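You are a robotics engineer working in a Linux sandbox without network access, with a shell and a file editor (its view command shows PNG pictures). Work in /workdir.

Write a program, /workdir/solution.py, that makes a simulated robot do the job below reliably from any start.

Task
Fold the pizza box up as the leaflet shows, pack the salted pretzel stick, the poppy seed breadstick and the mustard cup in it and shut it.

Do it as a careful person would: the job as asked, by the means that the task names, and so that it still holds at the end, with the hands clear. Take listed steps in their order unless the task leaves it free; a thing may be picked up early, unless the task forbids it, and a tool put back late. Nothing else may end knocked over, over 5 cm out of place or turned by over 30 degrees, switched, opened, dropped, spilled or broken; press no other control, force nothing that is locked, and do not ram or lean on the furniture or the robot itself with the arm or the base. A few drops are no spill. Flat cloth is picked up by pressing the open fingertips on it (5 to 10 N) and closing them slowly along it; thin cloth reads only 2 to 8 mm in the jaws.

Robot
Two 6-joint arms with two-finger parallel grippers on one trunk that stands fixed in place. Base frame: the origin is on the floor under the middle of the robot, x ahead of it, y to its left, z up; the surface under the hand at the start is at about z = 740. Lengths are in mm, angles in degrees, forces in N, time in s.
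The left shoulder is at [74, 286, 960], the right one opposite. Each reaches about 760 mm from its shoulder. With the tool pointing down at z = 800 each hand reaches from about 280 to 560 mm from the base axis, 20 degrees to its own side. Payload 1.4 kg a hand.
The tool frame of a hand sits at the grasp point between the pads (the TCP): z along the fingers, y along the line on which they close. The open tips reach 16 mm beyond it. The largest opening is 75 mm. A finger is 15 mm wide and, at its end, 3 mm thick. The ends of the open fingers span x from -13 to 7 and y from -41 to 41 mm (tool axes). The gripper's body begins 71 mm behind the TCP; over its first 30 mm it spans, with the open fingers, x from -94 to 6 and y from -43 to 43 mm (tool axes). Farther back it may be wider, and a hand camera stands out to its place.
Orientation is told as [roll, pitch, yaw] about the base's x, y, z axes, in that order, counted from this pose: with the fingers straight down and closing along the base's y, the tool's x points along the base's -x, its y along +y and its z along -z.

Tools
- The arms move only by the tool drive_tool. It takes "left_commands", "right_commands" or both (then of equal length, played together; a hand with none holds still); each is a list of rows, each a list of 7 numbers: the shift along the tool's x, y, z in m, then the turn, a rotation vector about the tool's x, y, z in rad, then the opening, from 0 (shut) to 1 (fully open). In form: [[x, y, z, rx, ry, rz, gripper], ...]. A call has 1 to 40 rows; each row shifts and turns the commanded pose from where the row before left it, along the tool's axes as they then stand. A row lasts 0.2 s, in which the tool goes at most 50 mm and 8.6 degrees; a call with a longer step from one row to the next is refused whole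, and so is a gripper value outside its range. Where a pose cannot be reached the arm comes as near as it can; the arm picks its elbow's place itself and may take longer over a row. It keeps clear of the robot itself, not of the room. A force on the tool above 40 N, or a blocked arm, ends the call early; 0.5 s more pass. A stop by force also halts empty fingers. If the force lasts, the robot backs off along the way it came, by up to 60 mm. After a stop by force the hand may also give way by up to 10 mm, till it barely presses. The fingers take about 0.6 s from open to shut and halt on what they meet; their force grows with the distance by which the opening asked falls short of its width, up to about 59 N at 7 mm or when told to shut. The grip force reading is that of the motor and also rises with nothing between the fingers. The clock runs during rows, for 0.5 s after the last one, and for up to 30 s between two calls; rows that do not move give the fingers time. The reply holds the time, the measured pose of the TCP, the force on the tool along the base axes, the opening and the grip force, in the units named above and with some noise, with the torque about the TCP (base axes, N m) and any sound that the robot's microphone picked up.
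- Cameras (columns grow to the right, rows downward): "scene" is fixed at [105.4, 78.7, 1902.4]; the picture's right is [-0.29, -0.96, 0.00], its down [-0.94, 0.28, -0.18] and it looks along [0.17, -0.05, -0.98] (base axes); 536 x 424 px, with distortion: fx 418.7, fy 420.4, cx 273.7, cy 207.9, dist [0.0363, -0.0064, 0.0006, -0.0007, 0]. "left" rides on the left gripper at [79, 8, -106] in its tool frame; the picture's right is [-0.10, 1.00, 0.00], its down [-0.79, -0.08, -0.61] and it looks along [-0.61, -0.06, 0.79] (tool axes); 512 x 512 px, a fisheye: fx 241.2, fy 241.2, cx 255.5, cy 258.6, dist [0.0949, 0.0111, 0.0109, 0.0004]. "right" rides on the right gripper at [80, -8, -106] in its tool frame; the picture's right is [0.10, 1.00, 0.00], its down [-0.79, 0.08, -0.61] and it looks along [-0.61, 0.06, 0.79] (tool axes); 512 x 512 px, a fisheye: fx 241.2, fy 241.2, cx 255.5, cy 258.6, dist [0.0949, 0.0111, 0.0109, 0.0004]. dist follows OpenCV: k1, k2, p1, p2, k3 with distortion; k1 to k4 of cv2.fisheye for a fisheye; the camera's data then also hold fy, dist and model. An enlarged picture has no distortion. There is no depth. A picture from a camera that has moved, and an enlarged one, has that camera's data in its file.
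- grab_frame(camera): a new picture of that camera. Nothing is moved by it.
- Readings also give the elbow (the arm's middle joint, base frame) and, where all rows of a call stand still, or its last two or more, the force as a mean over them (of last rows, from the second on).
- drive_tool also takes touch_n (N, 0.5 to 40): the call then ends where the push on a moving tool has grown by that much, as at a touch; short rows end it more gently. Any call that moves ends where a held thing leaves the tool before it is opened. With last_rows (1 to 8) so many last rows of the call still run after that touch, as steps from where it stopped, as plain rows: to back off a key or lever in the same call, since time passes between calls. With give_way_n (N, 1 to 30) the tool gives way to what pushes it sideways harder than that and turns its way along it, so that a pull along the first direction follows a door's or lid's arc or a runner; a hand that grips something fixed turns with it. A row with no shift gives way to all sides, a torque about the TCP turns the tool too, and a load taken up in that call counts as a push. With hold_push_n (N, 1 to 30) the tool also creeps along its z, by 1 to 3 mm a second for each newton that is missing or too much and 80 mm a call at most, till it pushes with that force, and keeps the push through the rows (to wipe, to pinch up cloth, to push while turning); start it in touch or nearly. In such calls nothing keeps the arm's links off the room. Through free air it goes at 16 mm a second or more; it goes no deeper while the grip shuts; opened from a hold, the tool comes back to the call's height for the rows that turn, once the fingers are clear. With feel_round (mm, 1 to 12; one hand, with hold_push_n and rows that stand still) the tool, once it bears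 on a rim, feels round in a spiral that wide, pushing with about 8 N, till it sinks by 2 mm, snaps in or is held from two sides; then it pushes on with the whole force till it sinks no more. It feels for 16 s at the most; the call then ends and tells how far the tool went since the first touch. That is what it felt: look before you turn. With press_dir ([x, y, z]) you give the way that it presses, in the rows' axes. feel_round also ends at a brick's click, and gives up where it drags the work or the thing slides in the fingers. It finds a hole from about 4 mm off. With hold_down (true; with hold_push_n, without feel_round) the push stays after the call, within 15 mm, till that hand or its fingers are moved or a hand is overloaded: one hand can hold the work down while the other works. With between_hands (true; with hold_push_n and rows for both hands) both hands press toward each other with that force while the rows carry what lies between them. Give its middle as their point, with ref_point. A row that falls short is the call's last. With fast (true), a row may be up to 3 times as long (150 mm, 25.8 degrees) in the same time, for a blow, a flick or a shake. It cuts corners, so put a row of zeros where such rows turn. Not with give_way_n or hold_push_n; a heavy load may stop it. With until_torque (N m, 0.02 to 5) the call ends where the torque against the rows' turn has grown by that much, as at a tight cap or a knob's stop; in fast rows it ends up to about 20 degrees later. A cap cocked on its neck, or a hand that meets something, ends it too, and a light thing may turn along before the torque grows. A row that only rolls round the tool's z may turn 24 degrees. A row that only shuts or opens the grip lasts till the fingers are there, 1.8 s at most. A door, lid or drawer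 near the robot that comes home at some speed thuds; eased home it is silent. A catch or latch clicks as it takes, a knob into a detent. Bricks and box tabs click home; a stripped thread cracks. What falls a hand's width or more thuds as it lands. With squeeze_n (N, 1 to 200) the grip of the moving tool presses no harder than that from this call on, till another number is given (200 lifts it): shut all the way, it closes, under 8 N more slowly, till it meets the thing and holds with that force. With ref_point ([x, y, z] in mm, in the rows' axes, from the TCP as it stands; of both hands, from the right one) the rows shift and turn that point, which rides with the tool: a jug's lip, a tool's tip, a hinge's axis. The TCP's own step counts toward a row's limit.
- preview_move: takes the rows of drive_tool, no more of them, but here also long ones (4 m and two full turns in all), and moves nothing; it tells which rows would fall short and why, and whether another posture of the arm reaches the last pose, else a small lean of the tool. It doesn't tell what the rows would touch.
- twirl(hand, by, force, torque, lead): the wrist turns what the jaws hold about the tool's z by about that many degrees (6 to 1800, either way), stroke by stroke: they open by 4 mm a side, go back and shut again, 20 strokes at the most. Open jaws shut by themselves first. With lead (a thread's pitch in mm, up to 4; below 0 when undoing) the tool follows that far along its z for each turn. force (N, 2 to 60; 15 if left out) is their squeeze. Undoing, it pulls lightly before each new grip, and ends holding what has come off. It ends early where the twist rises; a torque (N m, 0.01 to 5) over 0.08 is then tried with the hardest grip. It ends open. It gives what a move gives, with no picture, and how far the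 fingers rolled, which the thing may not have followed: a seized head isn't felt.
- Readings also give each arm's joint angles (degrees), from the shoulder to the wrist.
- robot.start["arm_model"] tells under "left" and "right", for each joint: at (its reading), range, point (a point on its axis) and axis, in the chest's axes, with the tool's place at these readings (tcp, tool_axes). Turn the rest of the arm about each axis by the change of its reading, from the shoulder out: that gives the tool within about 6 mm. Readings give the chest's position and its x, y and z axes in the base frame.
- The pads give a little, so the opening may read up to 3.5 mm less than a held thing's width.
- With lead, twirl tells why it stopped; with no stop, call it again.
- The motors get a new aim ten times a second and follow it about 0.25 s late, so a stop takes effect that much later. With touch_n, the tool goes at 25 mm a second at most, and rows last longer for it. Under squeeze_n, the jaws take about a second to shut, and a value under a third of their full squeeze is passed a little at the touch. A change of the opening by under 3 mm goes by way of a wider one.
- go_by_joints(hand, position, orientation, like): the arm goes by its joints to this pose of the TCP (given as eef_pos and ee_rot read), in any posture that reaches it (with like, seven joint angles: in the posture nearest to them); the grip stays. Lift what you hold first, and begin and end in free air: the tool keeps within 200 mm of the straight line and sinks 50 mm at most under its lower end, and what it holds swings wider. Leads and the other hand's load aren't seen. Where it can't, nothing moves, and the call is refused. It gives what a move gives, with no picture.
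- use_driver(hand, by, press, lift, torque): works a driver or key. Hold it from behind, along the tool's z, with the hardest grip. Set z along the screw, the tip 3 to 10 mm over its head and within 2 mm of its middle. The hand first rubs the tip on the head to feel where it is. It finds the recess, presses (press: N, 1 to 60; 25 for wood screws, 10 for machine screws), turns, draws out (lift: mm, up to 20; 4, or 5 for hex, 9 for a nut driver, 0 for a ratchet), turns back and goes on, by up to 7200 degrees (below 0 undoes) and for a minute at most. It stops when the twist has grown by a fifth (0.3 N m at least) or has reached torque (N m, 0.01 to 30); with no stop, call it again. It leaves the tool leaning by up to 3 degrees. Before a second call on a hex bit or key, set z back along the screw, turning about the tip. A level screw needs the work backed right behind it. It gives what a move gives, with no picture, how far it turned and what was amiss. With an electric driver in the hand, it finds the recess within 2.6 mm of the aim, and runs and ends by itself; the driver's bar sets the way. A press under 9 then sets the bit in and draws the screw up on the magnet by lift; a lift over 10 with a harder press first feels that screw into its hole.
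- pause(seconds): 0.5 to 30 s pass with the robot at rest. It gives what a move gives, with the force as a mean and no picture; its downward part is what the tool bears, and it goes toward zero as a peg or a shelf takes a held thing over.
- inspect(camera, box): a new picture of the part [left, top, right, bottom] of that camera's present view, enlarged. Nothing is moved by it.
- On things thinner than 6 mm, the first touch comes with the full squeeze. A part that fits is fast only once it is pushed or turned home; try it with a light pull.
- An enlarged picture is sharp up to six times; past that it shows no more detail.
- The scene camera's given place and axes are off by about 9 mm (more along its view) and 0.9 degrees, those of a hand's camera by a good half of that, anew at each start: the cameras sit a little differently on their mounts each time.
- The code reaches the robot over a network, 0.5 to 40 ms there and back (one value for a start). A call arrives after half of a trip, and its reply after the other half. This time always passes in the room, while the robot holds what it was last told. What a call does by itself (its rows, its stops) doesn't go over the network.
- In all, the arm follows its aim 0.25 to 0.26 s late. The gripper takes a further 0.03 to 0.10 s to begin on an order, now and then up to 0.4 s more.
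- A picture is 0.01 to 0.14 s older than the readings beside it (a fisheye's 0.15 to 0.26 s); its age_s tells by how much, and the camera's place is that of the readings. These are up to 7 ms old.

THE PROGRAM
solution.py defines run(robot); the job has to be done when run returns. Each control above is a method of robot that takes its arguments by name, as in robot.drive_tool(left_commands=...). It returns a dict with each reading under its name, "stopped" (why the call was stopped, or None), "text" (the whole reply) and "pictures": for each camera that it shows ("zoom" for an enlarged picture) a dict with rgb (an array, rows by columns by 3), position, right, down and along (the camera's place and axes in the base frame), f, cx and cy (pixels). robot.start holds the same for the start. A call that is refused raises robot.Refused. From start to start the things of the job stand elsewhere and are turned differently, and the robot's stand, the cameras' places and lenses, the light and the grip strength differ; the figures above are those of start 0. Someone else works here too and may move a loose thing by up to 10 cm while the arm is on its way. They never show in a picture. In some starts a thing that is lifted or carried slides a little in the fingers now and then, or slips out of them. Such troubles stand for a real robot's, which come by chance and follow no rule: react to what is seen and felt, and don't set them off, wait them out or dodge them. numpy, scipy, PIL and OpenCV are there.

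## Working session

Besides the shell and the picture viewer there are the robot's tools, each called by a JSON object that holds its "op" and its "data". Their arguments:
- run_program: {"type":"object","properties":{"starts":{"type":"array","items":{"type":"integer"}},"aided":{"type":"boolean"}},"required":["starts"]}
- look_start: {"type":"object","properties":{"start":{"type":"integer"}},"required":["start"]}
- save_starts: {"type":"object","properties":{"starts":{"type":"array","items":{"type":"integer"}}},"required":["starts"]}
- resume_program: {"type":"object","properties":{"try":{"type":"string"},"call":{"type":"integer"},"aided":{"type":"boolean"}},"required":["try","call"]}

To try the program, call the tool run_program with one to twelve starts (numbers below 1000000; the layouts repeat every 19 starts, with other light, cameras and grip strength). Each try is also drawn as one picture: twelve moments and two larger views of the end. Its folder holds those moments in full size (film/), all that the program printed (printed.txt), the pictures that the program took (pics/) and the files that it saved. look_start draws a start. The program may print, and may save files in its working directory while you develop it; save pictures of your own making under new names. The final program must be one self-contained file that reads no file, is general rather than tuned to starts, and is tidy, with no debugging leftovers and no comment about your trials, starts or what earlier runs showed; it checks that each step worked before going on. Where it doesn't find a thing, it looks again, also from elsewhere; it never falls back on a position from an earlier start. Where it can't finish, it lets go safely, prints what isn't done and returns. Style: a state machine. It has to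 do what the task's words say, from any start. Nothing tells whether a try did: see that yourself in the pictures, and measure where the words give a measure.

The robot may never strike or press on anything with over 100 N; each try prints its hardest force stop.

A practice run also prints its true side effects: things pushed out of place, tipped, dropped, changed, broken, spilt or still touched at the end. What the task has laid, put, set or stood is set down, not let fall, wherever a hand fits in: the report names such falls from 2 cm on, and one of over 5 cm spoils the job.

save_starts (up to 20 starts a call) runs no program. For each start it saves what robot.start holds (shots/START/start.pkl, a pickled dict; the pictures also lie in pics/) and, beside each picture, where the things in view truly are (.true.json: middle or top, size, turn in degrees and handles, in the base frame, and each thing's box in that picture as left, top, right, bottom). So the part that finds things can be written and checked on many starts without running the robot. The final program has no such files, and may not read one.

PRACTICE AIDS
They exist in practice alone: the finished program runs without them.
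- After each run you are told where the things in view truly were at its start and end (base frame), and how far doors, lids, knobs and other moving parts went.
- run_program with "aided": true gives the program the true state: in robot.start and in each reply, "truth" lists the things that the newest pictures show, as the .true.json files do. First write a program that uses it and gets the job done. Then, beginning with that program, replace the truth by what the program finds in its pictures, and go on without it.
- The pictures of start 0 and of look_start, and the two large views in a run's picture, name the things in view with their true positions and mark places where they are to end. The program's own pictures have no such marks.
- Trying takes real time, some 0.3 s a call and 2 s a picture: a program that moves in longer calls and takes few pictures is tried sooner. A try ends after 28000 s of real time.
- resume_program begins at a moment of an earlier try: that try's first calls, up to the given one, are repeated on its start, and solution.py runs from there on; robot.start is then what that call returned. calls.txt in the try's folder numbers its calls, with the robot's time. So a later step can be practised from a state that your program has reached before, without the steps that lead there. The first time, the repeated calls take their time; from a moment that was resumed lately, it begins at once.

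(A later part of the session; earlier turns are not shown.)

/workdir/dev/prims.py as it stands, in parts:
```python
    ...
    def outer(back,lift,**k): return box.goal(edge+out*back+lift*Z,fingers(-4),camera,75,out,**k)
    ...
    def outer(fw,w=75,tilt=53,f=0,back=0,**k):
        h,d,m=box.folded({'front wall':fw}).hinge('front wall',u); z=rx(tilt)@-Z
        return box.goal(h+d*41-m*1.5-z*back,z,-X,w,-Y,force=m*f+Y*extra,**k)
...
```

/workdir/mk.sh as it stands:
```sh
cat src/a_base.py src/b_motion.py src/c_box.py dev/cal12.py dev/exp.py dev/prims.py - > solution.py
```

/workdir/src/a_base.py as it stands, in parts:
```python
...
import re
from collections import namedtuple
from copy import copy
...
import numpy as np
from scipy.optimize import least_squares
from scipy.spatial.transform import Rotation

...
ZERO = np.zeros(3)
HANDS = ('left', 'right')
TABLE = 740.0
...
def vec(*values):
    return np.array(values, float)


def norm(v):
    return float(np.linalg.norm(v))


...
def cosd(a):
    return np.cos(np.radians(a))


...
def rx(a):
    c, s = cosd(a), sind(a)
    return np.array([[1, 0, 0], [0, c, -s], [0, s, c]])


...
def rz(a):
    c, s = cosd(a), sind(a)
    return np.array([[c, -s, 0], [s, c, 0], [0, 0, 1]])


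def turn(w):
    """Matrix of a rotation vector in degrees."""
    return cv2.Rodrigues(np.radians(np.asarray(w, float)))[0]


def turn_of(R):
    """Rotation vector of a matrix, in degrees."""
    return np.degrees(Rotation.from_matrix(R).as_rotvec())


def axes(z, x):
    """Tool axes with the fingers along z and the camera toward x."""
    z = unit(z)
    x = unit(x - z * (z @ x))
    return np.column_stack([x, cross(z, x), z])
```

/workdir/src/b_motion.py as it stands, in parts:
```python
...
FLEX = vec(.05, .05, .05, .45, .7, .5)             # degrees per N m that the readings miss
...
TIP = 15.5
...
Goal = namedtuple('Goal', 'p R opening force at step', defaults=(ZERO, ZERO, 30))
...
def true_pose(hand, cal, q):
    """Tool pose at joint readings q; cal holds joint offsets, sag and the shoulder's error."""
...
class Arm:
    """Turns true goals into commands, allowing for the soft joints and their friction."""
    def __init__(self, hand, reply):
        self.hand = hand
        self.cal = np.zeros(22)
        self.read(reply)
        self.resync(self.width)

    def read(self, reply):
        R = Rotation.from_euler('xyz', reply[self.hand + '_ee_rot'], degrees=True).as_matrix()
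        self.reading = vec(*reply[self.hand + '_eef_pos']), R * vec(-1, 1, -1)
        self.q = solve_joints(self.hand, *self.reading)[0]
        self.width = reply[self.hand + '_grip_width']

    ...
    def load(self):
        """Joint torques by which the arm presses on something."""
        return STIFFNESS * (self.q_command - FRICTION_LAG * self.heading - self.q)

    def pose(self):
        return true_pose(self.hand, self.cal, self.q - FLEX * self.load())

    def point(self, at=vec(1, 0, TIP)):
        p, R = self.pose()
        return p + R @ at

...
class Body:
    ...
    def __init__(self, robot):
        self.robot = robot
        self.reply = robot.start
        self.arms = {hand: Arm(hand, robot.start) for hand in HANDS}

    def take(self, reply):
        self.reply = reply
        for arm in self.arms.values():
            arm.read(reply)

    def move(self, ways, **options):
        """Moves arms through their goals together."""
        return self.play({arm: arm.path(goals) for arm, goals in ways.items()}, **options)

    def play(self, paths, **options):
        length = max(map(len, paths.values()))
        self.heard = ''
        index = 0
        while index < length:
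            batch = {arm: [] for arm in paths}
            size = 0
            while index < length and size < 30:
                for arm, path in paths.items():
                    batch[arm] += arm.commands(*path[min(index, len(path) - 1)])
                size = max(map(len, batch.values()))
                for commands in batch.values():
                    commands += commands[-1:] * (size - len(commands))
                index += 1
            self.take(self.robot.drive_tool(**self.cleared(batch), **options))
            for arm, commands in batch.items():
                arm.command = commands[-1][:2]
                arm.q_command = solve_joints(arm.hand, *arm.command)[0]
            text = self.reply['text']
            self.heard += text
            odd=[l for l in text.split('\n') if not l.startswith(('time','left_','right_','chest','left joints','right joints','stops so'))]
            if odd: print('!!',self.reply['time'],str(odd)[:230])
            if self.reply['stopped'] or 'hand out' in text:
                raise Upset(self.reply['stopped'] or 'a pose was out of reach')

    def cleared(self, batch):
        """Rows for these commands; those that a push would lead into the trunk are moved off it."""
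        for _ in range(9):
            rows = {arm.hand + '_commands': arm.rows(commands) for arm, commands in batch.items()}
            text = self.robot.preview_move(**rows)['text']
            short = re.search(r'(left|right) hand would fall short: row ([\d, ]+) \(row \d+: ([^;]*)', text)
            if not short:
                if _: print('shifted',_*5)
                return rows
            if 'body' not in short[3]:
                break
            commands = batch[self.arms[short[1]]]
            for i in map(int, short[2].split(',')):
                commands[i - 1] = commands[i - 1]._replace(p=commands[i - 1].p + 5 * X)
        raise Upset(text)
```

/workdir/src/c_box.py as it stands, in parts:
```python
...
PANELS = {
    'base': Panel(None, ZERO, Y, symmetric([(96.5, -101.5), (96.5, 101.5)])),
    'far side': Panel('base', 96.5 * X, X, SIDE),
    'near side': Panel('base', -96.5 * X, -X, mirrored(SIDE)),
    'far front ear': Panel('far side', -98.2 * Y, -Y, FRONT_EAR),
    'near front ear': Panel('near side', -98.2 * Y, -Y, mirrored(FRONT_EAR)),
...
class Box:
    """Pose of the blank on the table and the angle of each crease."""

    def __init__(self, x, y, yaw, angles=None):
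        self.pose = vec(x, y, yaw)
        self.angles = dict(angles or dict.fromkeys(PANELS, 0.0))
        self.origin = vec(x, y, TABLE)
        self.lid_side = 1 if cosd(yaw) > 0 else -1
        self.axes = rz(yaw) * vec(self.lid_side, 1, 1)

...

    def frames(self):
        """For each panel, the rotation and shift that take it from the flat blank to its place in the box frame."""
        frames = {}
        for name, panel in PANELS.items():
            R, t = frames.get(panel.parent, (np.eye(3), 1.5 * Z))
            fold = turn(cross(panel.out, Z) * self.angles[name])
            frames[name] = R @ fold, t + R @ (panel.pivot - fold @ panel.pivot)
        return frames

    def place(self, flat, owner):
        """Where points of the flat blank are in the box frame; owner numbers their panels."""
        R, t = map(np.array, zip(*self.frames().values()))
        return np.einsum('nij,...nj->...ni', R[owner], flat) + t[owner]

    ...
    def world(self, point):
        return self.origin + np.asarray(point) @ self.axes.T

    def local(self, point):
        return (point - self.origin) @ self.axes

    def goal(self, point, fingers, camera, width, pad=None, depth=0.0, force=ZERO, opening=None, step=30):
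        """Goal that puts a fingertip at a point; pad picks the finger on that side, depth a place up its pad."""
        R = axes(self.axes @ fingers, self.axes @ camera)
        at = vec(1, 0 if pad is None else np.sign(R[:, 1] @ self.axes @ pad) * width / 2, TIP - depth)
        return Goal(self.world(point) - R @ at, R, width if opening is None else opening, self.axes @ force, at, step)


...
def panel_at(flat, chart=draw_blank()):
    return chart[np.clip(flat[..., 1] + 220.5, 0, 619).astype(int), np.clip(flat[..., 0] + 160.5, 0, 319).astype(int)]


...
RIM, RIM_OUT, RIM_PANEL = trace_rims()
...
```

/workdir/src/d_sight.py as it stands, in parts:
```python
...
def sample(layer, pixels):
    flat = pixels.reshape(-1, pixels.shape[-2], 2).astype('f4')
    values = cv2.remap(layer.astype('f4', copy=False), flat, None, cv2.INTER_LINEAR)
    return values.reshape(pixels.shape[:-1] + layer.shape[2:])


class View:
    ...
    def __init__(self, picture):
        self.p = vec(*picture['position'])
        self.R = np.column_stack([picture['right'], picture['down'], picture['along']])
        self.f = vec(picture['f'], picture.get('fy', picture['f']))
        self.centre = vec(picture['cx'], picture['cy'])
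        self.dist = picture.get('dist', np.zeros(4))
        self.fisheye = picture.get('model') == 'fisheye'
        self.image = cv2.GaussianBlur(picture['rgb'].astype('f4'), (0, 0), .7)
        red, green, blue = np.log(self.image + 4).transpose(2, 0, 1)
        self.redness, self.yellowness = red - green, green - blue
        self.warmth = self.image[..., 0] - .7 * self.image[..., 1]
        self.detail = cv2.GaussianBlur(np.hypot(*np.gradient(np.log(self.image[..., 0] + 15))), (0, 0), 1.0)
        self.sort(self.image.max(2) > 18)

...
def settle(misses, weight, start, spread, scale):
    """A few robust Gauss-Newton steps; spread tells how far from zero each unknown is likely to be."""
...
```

View /workdir/m.png

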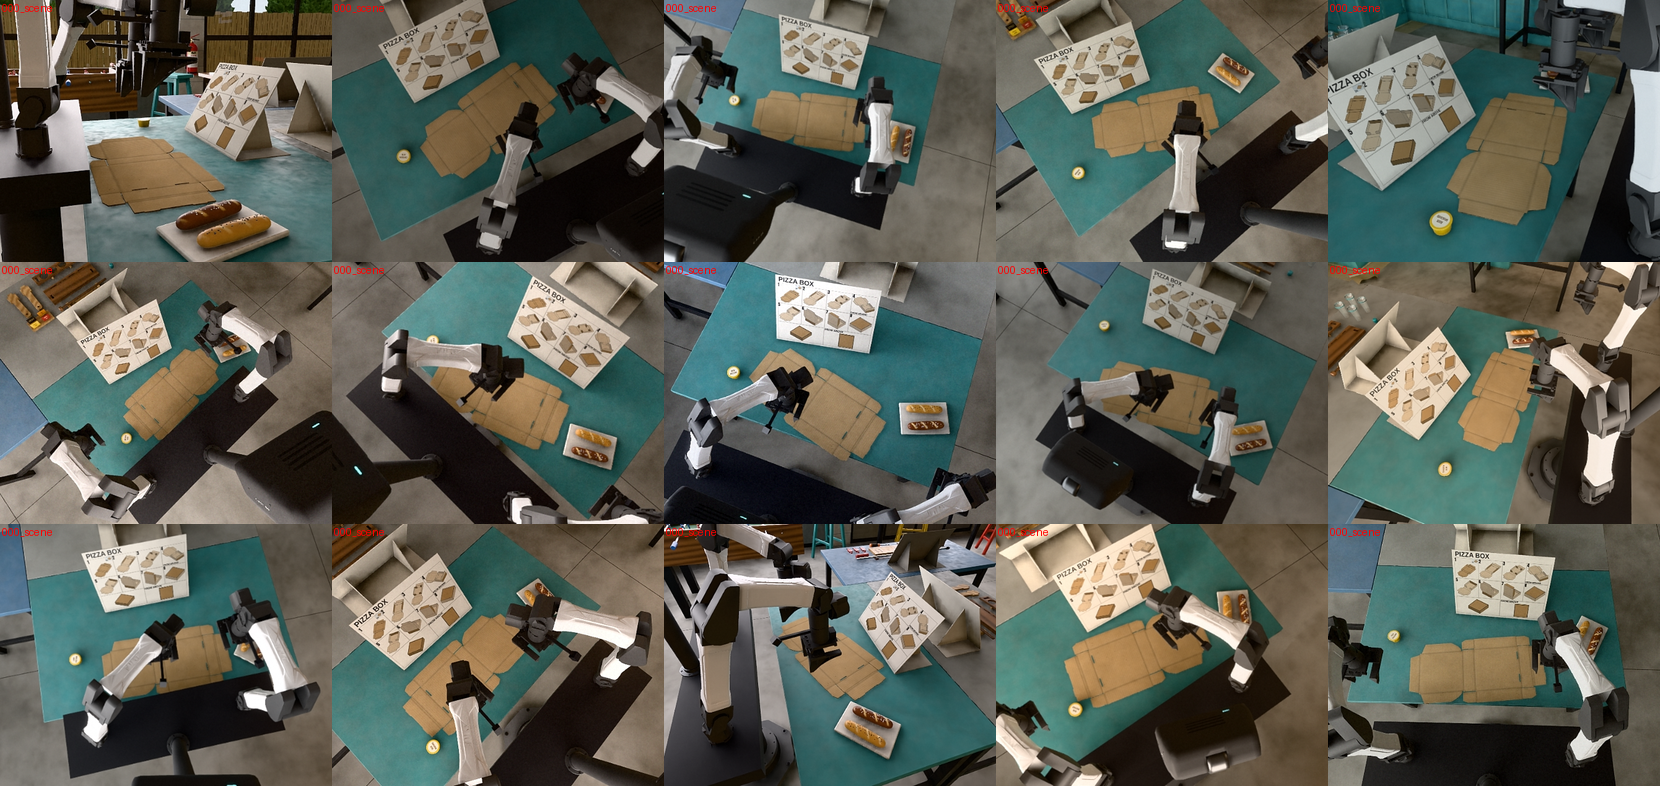

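```bash
cd /workdir && for r in 047 049 056 060 063 064 067 068 069 070 071 072 075 076 077 078; do echo "== $r $(head -1 runs/${r}_start12/calls.txt)"; sed -n '/^def run(robot)/,$p' runs/${r}_start12/solution.py | grep -v "^STATE" | cut -c1-420 | tail -n +3; done; cat runs/068_start12/printed.txt | cut -c1-200 | head -30
```

```text
== 047 1 0.1 s preview_move
    side(G,'near side',.2)
    carry(G,R,'near side',-45,-Y,355,-55,0)
    side(G,'far side',.4)
    carry(G,R,'near side',-45,-Y,385,-55,0)
    G.look(); G.dump('a')
== 049 1 0.1 s preview_move
    G.move({L:[G.box.goal(vec(0,190,90),vec(0,-.3,-1),-X,0,step=FREE)]})
    carry(G,R,'far side',-45,-Y,385,-55,0)
    ears(G,'back'); ears(G,'front')
    G.move({L:[G.box.goal(vec(-50,330,130),vec(0,-.3,-1),-X,0,step=FREE)],R:[G.box.goal(vec(-50,-330,130),vec(0,.3,-1),-X,0,step=FREE)]})
    G.zoom(); G.dump('a')
== 056 1 0.1 s preview_move
    G.look(); G.see()
    tip_front(G,L,R)
    if G.box.angles['front wall']<12: return
    hold(G,L,(-10,55),vec(.1,-.4,-1),bias=-2*Y); G.look('right'); G.see()
    G.dump('b')
    raise_front(G,R); G.dump('c')
    roll(G,R)
    G.look('right'); G.dump('a')
== 060 1 0.1 s preview_move
    release(G,L,30); hold(G,L,(-10,75),vec(.1,-.7,-1),force=18)
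    raise_front(G,R); G.dump('c')
    roll(G,R)
    G.look('right'); G.dump('a')
== 063 1 0.1 s preview_move
    roll(G,R)
    G.look('right'); G.dump('a')
== 064 1 0.1 s preview_move
    roll(G,R)
    G.look('right'); G.dump('a')
== 067 1 0.1 s preview_move
    snap(G,R); release(G,L)
    G.move({L:[G.box.goal(vec(0,-10,60),vec(0,-.3,-1),Y,75,step=FREE)],R:[park('right')]}); G.robot.inspect(camera='left',box=[130,60,390,260])
    G.move({L:[park('left')]}); G.look(); G.see(); G.show('end',R); G.dump('a')
== 068 1 0.1 s preview_move
    def P(): print([round(G.fresh[k]['now'],1) for k in ('front wall','wall top','inner wall')])
    P(); G.wait(10); P()
    G.move({arm:[box.goal(vec(u,-96,90),-Z,-X,0,step=FREE),box.goal(vec(u,-96,62),-Z,-X,0),box.goal(vec(u,-96,55),-Z,-X,0,step=2)]})
    for f in (10,20): G.move({arm:[box.goal(vec(u,-96,55),-Z,-X,0,force=-f*Z)]}); G.show('press',arm); P()
    G.wait(5); P(); release(G,arm,50); P()
    G.move({R:[park('right')]}); G.look(); G.see(); G.dump('a')
== 069 1 0.1 s preview_move
    back_wall(G,R,L); G.dump('a')
    wing(G,L,'far wing'); wing(G,L,'near wing'); G.look(); G.dump('b')
== 070 1 0.1 s preview_move
    back_wall(G,R,L); G.dump('a')
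    wing(G,L,'far wing'); wing(G,L,'near wing'); G.look(); G.dump('b')
== 071 1 0.1 s preview_move
    ears(G,'back'); G.move({L:[park('left')]}); G.dump('c')
    back_wall(G,R,L); G.dump('a')
    wing(G,L,'far wing'); wing(G,L,'near wing'); G.look(); G.dump('b')
== 072 1 0.1 s preview_move
    G.look('right'); G.see(); print(G.angles())
    wing(G,L,'far wing'); G.look('right'); G.see();  wing(G,L,'near wing'); G.look(); G.dump('b')
== 075 1 0.1 s preview_move
    G.look('right'); G.see()
    wing(G,R,L,'near wing'); wing(G,R,L,'far wing'); G.look('right'); G.dump('b')
    flap(G,R,L); G.look('right'); G.look(); G.dump('a')
== 076 1 0.1 s preview_move
    G.look('right'); G.see()
    wing(G,R,L,'near wing'); G.look('right')
    flap(G,R,L); G.look('right'); G.look(); G.see(); G.dump('a')
    G.move({L:[G.box.goal(vec(0,330,260),rx(50)@-Y+.5*X,-X,0,step=FREE)]})
    lower(G,R,L); G.look(); G.dump('b')
== 077 1 0.1 s preview_move
    G.move({R:[on_front(b,40),on_front(b,40),on_front(b,40,90),park('right')],L:[L.goal._replace(p=L.goal.p+30*Z),park('left')]}); G.look(); G.see()
    put(G,R,'salted pretzel stick',0,-52,-X,37,752,4)
    put(G,R,'poppy seed breadstick',0,0,-X,37,752,4)
    G.move({R:[park('right')]})
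    put(G,L,'mustard cup',0,53,Y,53,740,8)
    G.move({L:[G.box.goal(vec(0,53,230),-Z,Y,0),G.box.goal(vec(0,330,260),rx(50)@-Y+.5*X,-X,0,step=FREE)]}); G.look(); G.see(); G.dump('a')
    lower(G,R,L); G.dump('b')
    tuck(G,R,L); G.look()
== 078 1 0.1 s preview_move
    G.move({L:[G.box.goal(vec(0,53,215),vec(.3,-.4,-1),Y,0),G.box.goal(vec(0,330,260),rx(50)@-Y+.5*X,-X,0,step=FREE)]}); G.look(); G.see(); G.dump('a')
    lower(G,R,L); G.dump('b')
    tuck(G,R,L); G.look()
[89.6, 76.4, 102.6]
[89.6, 76.4, 102.6]
!! 292.4 ['heard: click, click']
press [ -2.6 -94.   54.4] F [ 0.3 -0.5 -9.7] 0.0 |382 -58 741 0 0 fw=90 in=98 lbe=80 lfe=90 ls=89 rbe=86 rs=89 top=81
[89.5, 81.2, 97.9]
press [ -2.7 -94.   54.5] F [  0.2  -0.5 -19.7] 0.0 |382 -58 741 0 0 in=94 top=85
[89.6, 84.9, 94.3]
[89.6, 90.0, 89.2]
[89.4, 90.1, 89.1]
DUMP a t 304.2
```

```bash
cd /workdir && cat runs/047_start12/printed.txt | cut -c1-140; cat runs/079_start12/printed.txt | cut -c1-140; python3 -c "
import json
T=json.load(open('shots/7/pics/000_scene.true.json')); T=T if isinstance(T,list) else T['things']
for t in T[:3]: print(t)
print([t['name'] for t in T])"
```

```text
shut [-75.5 -54.4   2.6] F [  5.6   0.3 -16.6] 70.5 |418 -61 741 6 0
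tilt 8 [-81.3 -54.7   3.5] F [  3.4  -0.2 -17.6] 62.9 |418 -61 741 6 0 ls=30
rel [-75.  -54.3  47.8] F [ 0.  -0.1 -0.1] 75.0 |418 -61 741 6 0 ls=10
hook [-145.1  -43.1    1.2] F [ 4.2  0.2 -0.6] 52.6 |418 -61 741 6 0
up [-123.7  -53.3   32.1] F [7.3 1.1 0.9] 50.4 |425 -63 741 9 0 ls=49
over [-59.5 -48.2  31. ] F [ 4.1  0.7 -4.2] 50.0 |425 -63 741 9 0 lbe=-2 lfe=-2 ls=135
rel [-113.3  -41.5   71.2] F [-0.  -0.   0.3] 49.6 |425 -63 741 9 0 ls=80
grip [-98.9 -46.4  23.2] F [-0.4  0.3  1.4] 2.1 |425 -63 742 9 0 ls=85
carry [-170.5  -11.4   25.1] F [-0.5  0.3  0.7] 2.1 |357 -55 742 0 0
let [-170.7  -10.5   86.1] F [-0.3  0.  -0.1] 44.6 |356 -54 742 0 0 ls=80
shifted 15
shut [ 77.9 -52.6   3.9] F [ -5.9  -0.3 -17.4] 69.3 |356 -54 741 0 0
tilt 8 [ 87.1 -52.2   5.1] F [ -4.3   0.  -15.7] 58.5 |356 -54 741 0 0 rs=29
rel [ 74.5 -54.8  46.1] F [ 0.2 -0.1  0.5] 75.0 |356 -54 741 0 0 rs=11
hook [144.2 -41.1   3.2] F [-4.4 -0.2 -0.8] 50.9 |356 -54 741 0 0
up [115.5 -41.8  40.9] F [-5.6  1.  -0.8] 50.9 |356 -55 741 0 0 rs=68
over [ 66.2 -41.8  32.3] F [-4.6 -0.3 -6.4] 50.7 |356 -55 741 0 0 rbe=-6 rfe=-6 rs=138
rel [114.8 -38.1  72.1] F [ 0.   0.1 -0.1] 50.4 |356 -55 741 0 0 rbe=-1 rfe=-1 rs=82
Traceback (most recent call last):
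  File "solution.py", line 493, in run
    carry(G,R,'near side',-45,-Y,385,-55,0)
    ~~~~~^^^^^^^^^^^^^^^^^^^^^^^^^^^^^^^^^^
  File "solution.py", line 477, in carry
    G.move({arm:[g(b,60,45,step=FREE),g(b,0,45,step=15),g(b,0,22),g(b,0,10),g(b,0,0),g(b,0,0)]},squeeze_n=200); G.show('grip',arm)
    ~~~~~~^^^^^^^^^^^^^^^^^^^^^^^^^^^^^^^^^^^^^^^^^^^^^^^^^^^^^^^^^^^^^^^^^^^^^^^^^^^^^^^^^^^^^^^^^^^^^^^^^^^^
  File "solution.py", line 269, in move
    return self.play({arm: arm.path(goals) for arm, goals in ways.items()}, **options)
           ~~~~~~~~~^^^^^^^^^^^^^^^^^^^^^^^^^^^^^^^^^^^^^^^^^^^^^^^^^^^^^^^^^^^^^^^^^^
  File "solution.py", line 285, in play
    self.take(self.robot.drive_tool(**self.cleared(batch), **options))
                                      ~~~~~~~~~~~~^^^^^^^
  File "solution.py", line 310, in cleared
    raise Upset(text)
<run_path>.Upset: right hand would fall short: row 3, 4, 5, 6, 7, 8, 9, 10 (row 3: the arm would meet the other arm; short by 8.0 mm and 1.0
cap [ -1.8 -75.5 113. ] F [ 0.2 -0.3  0.9] 45.8 |384 -55 741 -6 0 bw=91 fw=89 in=91 lbe=95 llw=87 ls=89 lid=68 flap=69 rlw=88 rs=89 top=89
back [-1.  95.8 56.5] F [-0.1  0.1 -9.1] 0.0 |384 -55 741 -6 0 rbe=102
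f68,92 [ -2.  -72.5 104.8] F [ 0.2  1.3 -0.3] 38.8 |384 -55 741 -6 0 bw=88 lid=72 flap=81
f70,106 [ -2.3 -69.7  97.2] F [-0.1  1.9 -0.4] 34.8 |383 -55 741 -6 0 bw=86 lbe=89 lid=76 flap=96 rbe=89
f78,106 [ -2.3 -73.7  73.4] F [0.  1.6 0.1] 34.6 |384 -54 741 -5 0 lid=82
f82,104 [ -2.4 -74.5  63.6] F [ 0.2  1.5 -0.2] 34.6 |383 -53 741 -5 0 lid=85
shut [ -1.1 -97.8  53.4] F [-0.1  0.1 -8.4] 31.4 |383 -53 741 -5 0 bw=88 lfe=90 lid=92 flap=87
0
w [ -1.3 -97.7  53.4] F [-0.1  0.1 -8.6] 31.5 |383 -53 741 -5 0
relH [ -1.8 -97.7 113.8] F [ 0.  -0.1  0.1] 31.4 |383 -53 741 -5 0
relW [ -1.2  98.5 116.2] F [ 0.1 -0.5 -1. ] 0.0 |383 -53 741 -5 0
DUMP a t 620.1
{'name': 'pizza box', 'centre': [317.0, -1.0, 741.0], 'size': [193.0, 203.0, 3.0], 'yaw': -177.0, 'tilt': 0, 'foot_top_z': [740.0, 743.0], 'box': [221, 188, 302, 268]}
{'name': 'salted pretzel stick', 'centre': [325.0, -539.0, 766.0], 'size': [150.0, 37.0, 29.0], 'yaw': -107.0, 'tilt': 0, 'foot_top_z': [752.0, 781.0], 'box': [356, 117, 388, 138]}
{'name': 'pizza box inside', 'top': [317.0, -3.0, 743.0], 'size': [166.0, 166.0], 'yaw': -177.0}
['pizza box', 'salted pretzel stick', 'pizza box inside', 'poppy seed breadstick', 'mustard cup', 'pizza box lid flap', 'pizza box lid', 'pizza box right lid wing', 'pizza box left lid wing', 'pizza box inner wall', 'white serving board', 'pizza box back wall', 'pizza box wall top', 'pizza box right back ear', 'pizza box front wall', 'pizza box left back ear']
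```

```bash
cd /workdir && cp -r src old/src_ctx5 && python3 - <<'E'
import re
s=open('src/b_motion.py').read()
s=s.replace('''            odd=[l for l in text.split('\\n') if not l.startswith(('time','left_','right_','chest','left joints','right joints','stops so'))]
            if odd: print('!!',self.reply['time'],str(odd)[:230])
''','')
s=s.replace("                if _: print('shifted',_*5)\n","")
s=s.replace("        self.heard = ''\n","")
s=s.replace('''            text = self.reply['text']
            self.heard += text
            if self.reply['stopped'] or 'hand out' in text:''','''            if self.reply['stopped'] or 'hand out' in self.reply['text']:''')
s=s.replace('''        self.cal = np.zeros(22)
        self.read(reply)
        self.resync(self.width)
''','''        self.side = 1 if hand == 'left' else -1
        self.cal = np.r_[np.zeros(6), FLEX[1:5], np.zeros(12)]
        self.read(reply)
        self.resync(self.width)
        (p, R), picture = self.reading, reply['pictures'][hand]
        self.mount = R.T @ (picture['position'] - p), R.T @ camera_axes(picture)
''')
s=s.replace('''    def point(self, at=vec(1, 0, TIP)):''','''    def camera(self, cal, p, R):
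        """Place and axes of the hand's camera at a tool pose."""
        return p + R @ (self.mount[0] + cal[16:19]), R @ turn(cal[19:]) @ self.mount[1]

    def point(self, at=vec(1, 0, TIP)):''')
s=s.replace('''        self.arms = {hand: Arm(hand, robot.start) for hand in HANDS}

    def take(self, reply):
        self.reply = reply
        for arm in self.arms.values():
            arm.read(reply)
''','''        self.arms = {hand: Arm(hand, robot.start) for hand in HANDS}
        self.clicks = 0

    def take(self, reply):
        self.reply = reply
        self.clicks += reply['text'].count('click')
        for arm in self.arms.values():
            arm.read(reply)

    def wait(self, seconds):
        self.take(self.robot.pause(seconds=seconds))

    def resync(self):
        """Makes the commands agree with where the arms are after a stop."""
        for hand, arm in self.arms.items():
            arm.resync(arm.width)
            self.take(self.robot.go_by_joints(hand=hand, position=self.reply[hand + '_eef_pos'],
                                              orientation=self.reply[hand + '_ee_rot']))
''')
open('src/b_motion.py','w').write(s.rstrip('\n')+'\n\n\n')
s=open('src/a_base.py').read()
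s=s.replace("from collections import namedtuple","from collections import Counter, namedtuple").replace("from scipy.optimize import least_squares\n","")
s=s.rstrip('\n')+'''


def camera_axes(picture):
    return np.column_stack([picture['right'], picture['down'], picture['along']])


'''
open('src/a_base.py','w').write(s)
s=open('src/c_box.py').read()
a=s.index('    """Pose of the blank on the table'); b=s.index('    def frames(self)')
s=s[:a]+'''    """Pose of the blank on the table, how far it is tipped up about its front crease, and each crease's angle."""

    def __init__(self, x, y, yaw, angles=None, tip=0.0):
        self.pose = vec(x, y, yaw)
        self.angles = angles or dict.fromkeys(PANELS, 0.0)
        self.tip = tip
        self.lid_side = 1 if cosd(yaw) > 0 else -1
        level, pivot = rz(yaw) * vec(self.lid_side, 1, 1), PANELS['front wall'].pivot + 1.5 * Z
        self.axes = level @ rx(tip)
        self.origin = vec(x, y, TABLE) + (level - self.axes) @ pivot

    def moved(self, change):
        return Box(*(self.pose + change), self.angles, self.tip)

    def folded(self, angles):
        return Box(*self.pose, {**self.angles, **angles}, self.tip)

    def tipped(self, tip):
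        return Box(*self.pose, self.angles, tip)

'''+s[b:]
open('src/c_box.py','w').write(s)
s=open('src/d_sight.py').read()
s=s.replace("np.column_stack([picture['right'], picture['down'], picture['along']])","camera_axes(picture)")
open('src/d_sight.py','w').write(s.rstrip('\n')+'\n\n\n')
E
cat > src/e_survey.py <<'E'
# ---------------------------------------------------------------- calibration and free table

# Joint offsets, sag, the shoulder's shift and turn, the camera's shift and turn.
CAL_SPREAD = np.repeat([2, 3, .2, .4, 8, 1, 5, .5], [5, 1, 2, 2, 3, 3, 3, 3])
FINGERTIP_FRAME = [160, 170, 350, 360]


def find_fingertips(view):
    """Pixels of the two open fingertips in an enlarged picture with card behind them."""
    red = view.image[:330, :, 0]
    dark = (red < .7 * np.median(red[20:120])) & (view.card[:330] == 0)
    count, labels, stats, _ = cv2.connectedComponentsWithStats(np.uint8(dark))
    tips = []
    for number in range(1, count):
        rows, columns = np.nonzero(labels == number)
        if len(rows) > 3000 and rows[-1] == len(red) - 1:
            tips.append((columns[rows <= rows[30]].mean(), rows[:30].mean()))
    return np.array(sorted(tips))


def calibrate(box, shots, fingertips):
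    """Fits both arms to the camera places that the blank gave; returns the blank and the typical miss in mm.

    shots holds each arm's (joint readings, located view), fingertips its (enlarged view, pixels, opening).
    """
    ahead = 130 * Z

    def cals(x):
        return [(arm, arm.cal + change) for arm, change in zip(shots, x[3:].reshape(len(shots), -1))]

    def camera_misses(x):
        guess, rows = box.moved(x[:3]), []
        for arm, cal in cals(x):
            for q, view in shots[arm]:
                p, R = arm.camera(cal, *true_pose(arm.hand, cal, q))
                rows.append((guess.world(box.local(view.p + view.R @ ahead)) - p - R @ ahead,
                             turn_of(guess.axes @ box.axes.T @ view.R @ R.T)))
        return np.array(rows)

    def misses(x):
        rows = [camera_misses(x) / [[.7], [.15]]]
        for arm, cal in cals(x):
            view, pixels, width = fingertips[arm]
            if len(pixels) == 2:
                view.p, view.R = arm.camera(cal, ZERO, np.eye(3))
                rows.append((view.pixels(vec(4.5, 0, 15) + np.outer((-1, 1), Y) * (width / 2 + 1.65)) - pixels) / .7)
        return np.concatenate(rows, axis=None)

    spread = np.r_[30, 30, 8, np.tile(CAL_SPREAD, len(shots))]
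    unknowns = np.zeros(len(spread))
    for scale in (30, 3):
        unknowns = settle(misses, (2 * scale) ** 2, unknowns, spread, scale)
    miss = np.percentile(np.linalg.norm(camera_misses(unknowns)[:, 0], axis=1), 80)
    for arm, cal in cals(unknowns):
        arm.cal = cal
        arm.goal = Goal(*true_pose(arm.hand, cal, arm.q_wanted), arm.goal.opening)
    return box.moved(unknowns[:3]), miss


class Table:
    """How much free table there is around each place; the air before its near edge counts as free."""

    CELL, CORNER = 5, vec(0, -700)

    def __init__(self, blank, views):
        grid = np.moveaxis(np.mgrid[0:900:self.CELL, -700:700:self.CELL, TABLE:TABLE + 1][..., 0], 0, -1)
        free = cv2.dilate(np.uint8(panel_at(blank.local(grid)) >= 0), np.ones((5, 5), np.uint8)) > 0
        for view in views:
            free |= sample(view.table, view.pixels(grid)) > .9
        edge = (free[:, 80:-80].mean(1) > .7).argmax()
        free[:edge + 2] = True
        self.edge = edge * self.CELL
        self.room = cv2.distanceTransform(cv2.medianBlur(np.uint8(free), 3), cv2.DIST_L2, 3).T * self.CELL

    def spot(self, box, x, y, yaw):
        """The box standing clear of everything, as near as may be to a pose that is told for a lid on the left."""
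        wish = Box(x, y * box.lid_side, yaw if box.lid_side > 0 else 180 - yaw, box.angles)
        rim = box.place(RIM, RIM_PANEL)[::3]
        rim = rim[rim[:, 2] < 60]
        rim = np.vstack([rim, [vec(u, rim[:, 1].min() - 22, 0) for u in (-10, 15, 40)]])
        shifts = np.array(list(product(range(-40, 41, 4), range(-100, 101, 5), [0])), float)
        choices = []
        for swing in range(-12, 13, 3):
            points = wish.moved(swing * Z).world(rim) + shifts[:, None]
            crowding = np.maximum(16 - sample(self.room, (points[..., :2] - self.CORNER) / self.CELL), 0)
            overhang = np.maximum(self.edge + 45 - x - shifts[:, 0], 0)
            cost = (crowding ** 2).sum(1) / 40 + overhang + shifts ** 2 @ vec(15, 30, 1) ** -2 + (swing / 6) ** 2
            choices.append((cost.min(), *shifts[cost.argmin(), :2], swing))
        return wish.moved(min(choices)[1:])


E
python3 - <<'E'
import pickle
d=pickle.load(open('/workdir/shots/3/start.pkl','rb')); print({k:type(v) for k,v in d.items()}); print({k:type(v) for k,v in d['pictures']['left'].items()})
for s in range(19):
    d=pickle.load(open(f'/workdir/shots/{s}/start.pkl','rb')); print(s,d['left_eef_pos'],d['left_ee_rot'],d['right_eef_pos'],d['right_ee_rot'])
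E
```

```text
{'stopped': <class 'NoneType'>, 'text': <class 'str'>, 'time': <class 'float'>, 'left_eef_pos': <class 'list'>, 'left_ee_rot': <class 'list'>, 'left_ft_force': <class 'list'>, 'left_wrist_torque': <class 'list'>, 'left_grip_width': <class 'float'>, 'left_grasp_force': <class 'float'>, 'left_joint angles': <class 'list'>, 'left_elbow': <class 'list'>, 'right_eef_pos': <class 'list'>, 'right_ee_rot': <class 'list'>, 'right_ft_force': <class 'list'>, 'right_wrist_torque': <class 'list'>, 'right_grip_width': <class 'float'>, 'right_grasp_force': <class 'float'>, 'right_joint angles': <class 'list'>, 'right_elbow': <class 'list'>, 'chest position': <class 'list'>, 'chest axes': <class 'list'>, 'pictures': <class 'dict'>, 'arm_model': <class 'dict'>}
{'position': <class 'numpy.ndarray'>, 'right': <class 'numpy.ndarray'>, 'down': <class 'numpy.ndarray'>, 'along': <class 'numpy.ndarray'>, 'f': <class 'float'>, 'cx': <class 'float'>, 'cy': <class 'float'>, 'fy': <class 'float'>, 'dist': <class 'numpy.ndarray'>, 'model': <class 'str'>, 'age_s': <class 'float'>, 'rgb': <class 'numpy.ndarray'>}
0 [269.9, 44.6, 951.6] [0.0, -0.3, -0.3] [203.8, -517.1, 999.7] [-0.7, -0.1, -0.1]
1 [271.0, -27.7, 952.8] [-0.5, 0.1, -0.2] [271.9, -361.7, 995.6] [-0.1, -0.3, 0.4]
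2 [264.2, 70.2, 993.5] [0.2, -0.2, -0.2] [336.7, -204.0, 951.3] [0.2, 0.2, 0.0]
3 [301.0, 396.6, 951.7] [0.8, 0.0, 0.2] [310.8, -243.3, 987.2] [0.2, -0.1, -0.1]
4 [305.9, 380.4, 971.1] [0.4, 0.3, 0.1] [192.3, -528.1, 972.7] [-0.6, 0.1, -0.1]
5 [264.1, 65.6, 1003.3] [-0.4, 0.3, -0.2] [238.6, -493.5, 1014.5] [-0.7, 0.1, -0.4]
6 [268.2, 59.6, 991.1] [-0.1, -0.2, -0.2] [278.2, -184.9, 1026.7] [0.3, 0.0, 0.0]
7 [309.7, 368.9, 949.4] [0.5, 0.3, 0.1] [305.0, -331.2, 952.4] [0.2, -0.2, 0.4]
8 [260.8, 76.7, 990.2] [-0.6, 0.2, -0.3] [277.5, -575.9, 952.2] [-0.7, 0.1, -0.2]
9 [273.1, 21.0, 952.2] [-0.2, -0.3, -0.2] [208.0, -514.0, 990.1] [-0.8, 0.2, -0.2]
10 [325.6, 72.7, 952.3] [-0.4, -0.1, -0.2] [223.8, -506.0, 1003.1] [-0.8, -0.1, -0.2]
11 [264.4, 73.6, 975.8] [0.2, -0.4, 0.0] [327.6, -214.1, 951.7] [0.1, 0.9, 0.1]
12 [294.6, 405.3, 976.8] [0.7, 0.5, 0.0] [304.4, -250.2, 951.4] [0.4, -0.1, 0.0]
13 [273.5, -2.6, 952.1] [-0.1, -0.3, -0.3] [196.9, -520.4, 1004.8] [-0.9, 0.2, -0.2]
14 [274.2, -6.0, 952.5] [-0.2, -0.5, -0.1] [274.5, -283.1, 1003.2] [0.2, -0.1, 0.0]
15 [318.6, 103.1, 952.5] [0.2, -0.2, 0.0] [282.7, -177.0, 1026.4] [0.4, -0.1, 0.1]
16 [307.7, 126.8, 952.0] [0.0, 0.3, -0.3] [351.4, -178.5, 952.4] [0.2, 0.0, 0.1]
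17 [296.6, 401.6, 951.1] [0.4, 0.4, 0.1] [276.9, -187.6, 1019.3] [0.4, -0.2, 0.0]
18 [285.4, 425.9, 995.1] [0.7, 0.1, 0.1] [342.6, -196.1, 951.4] [0.3, -0.2, -0.1]
```

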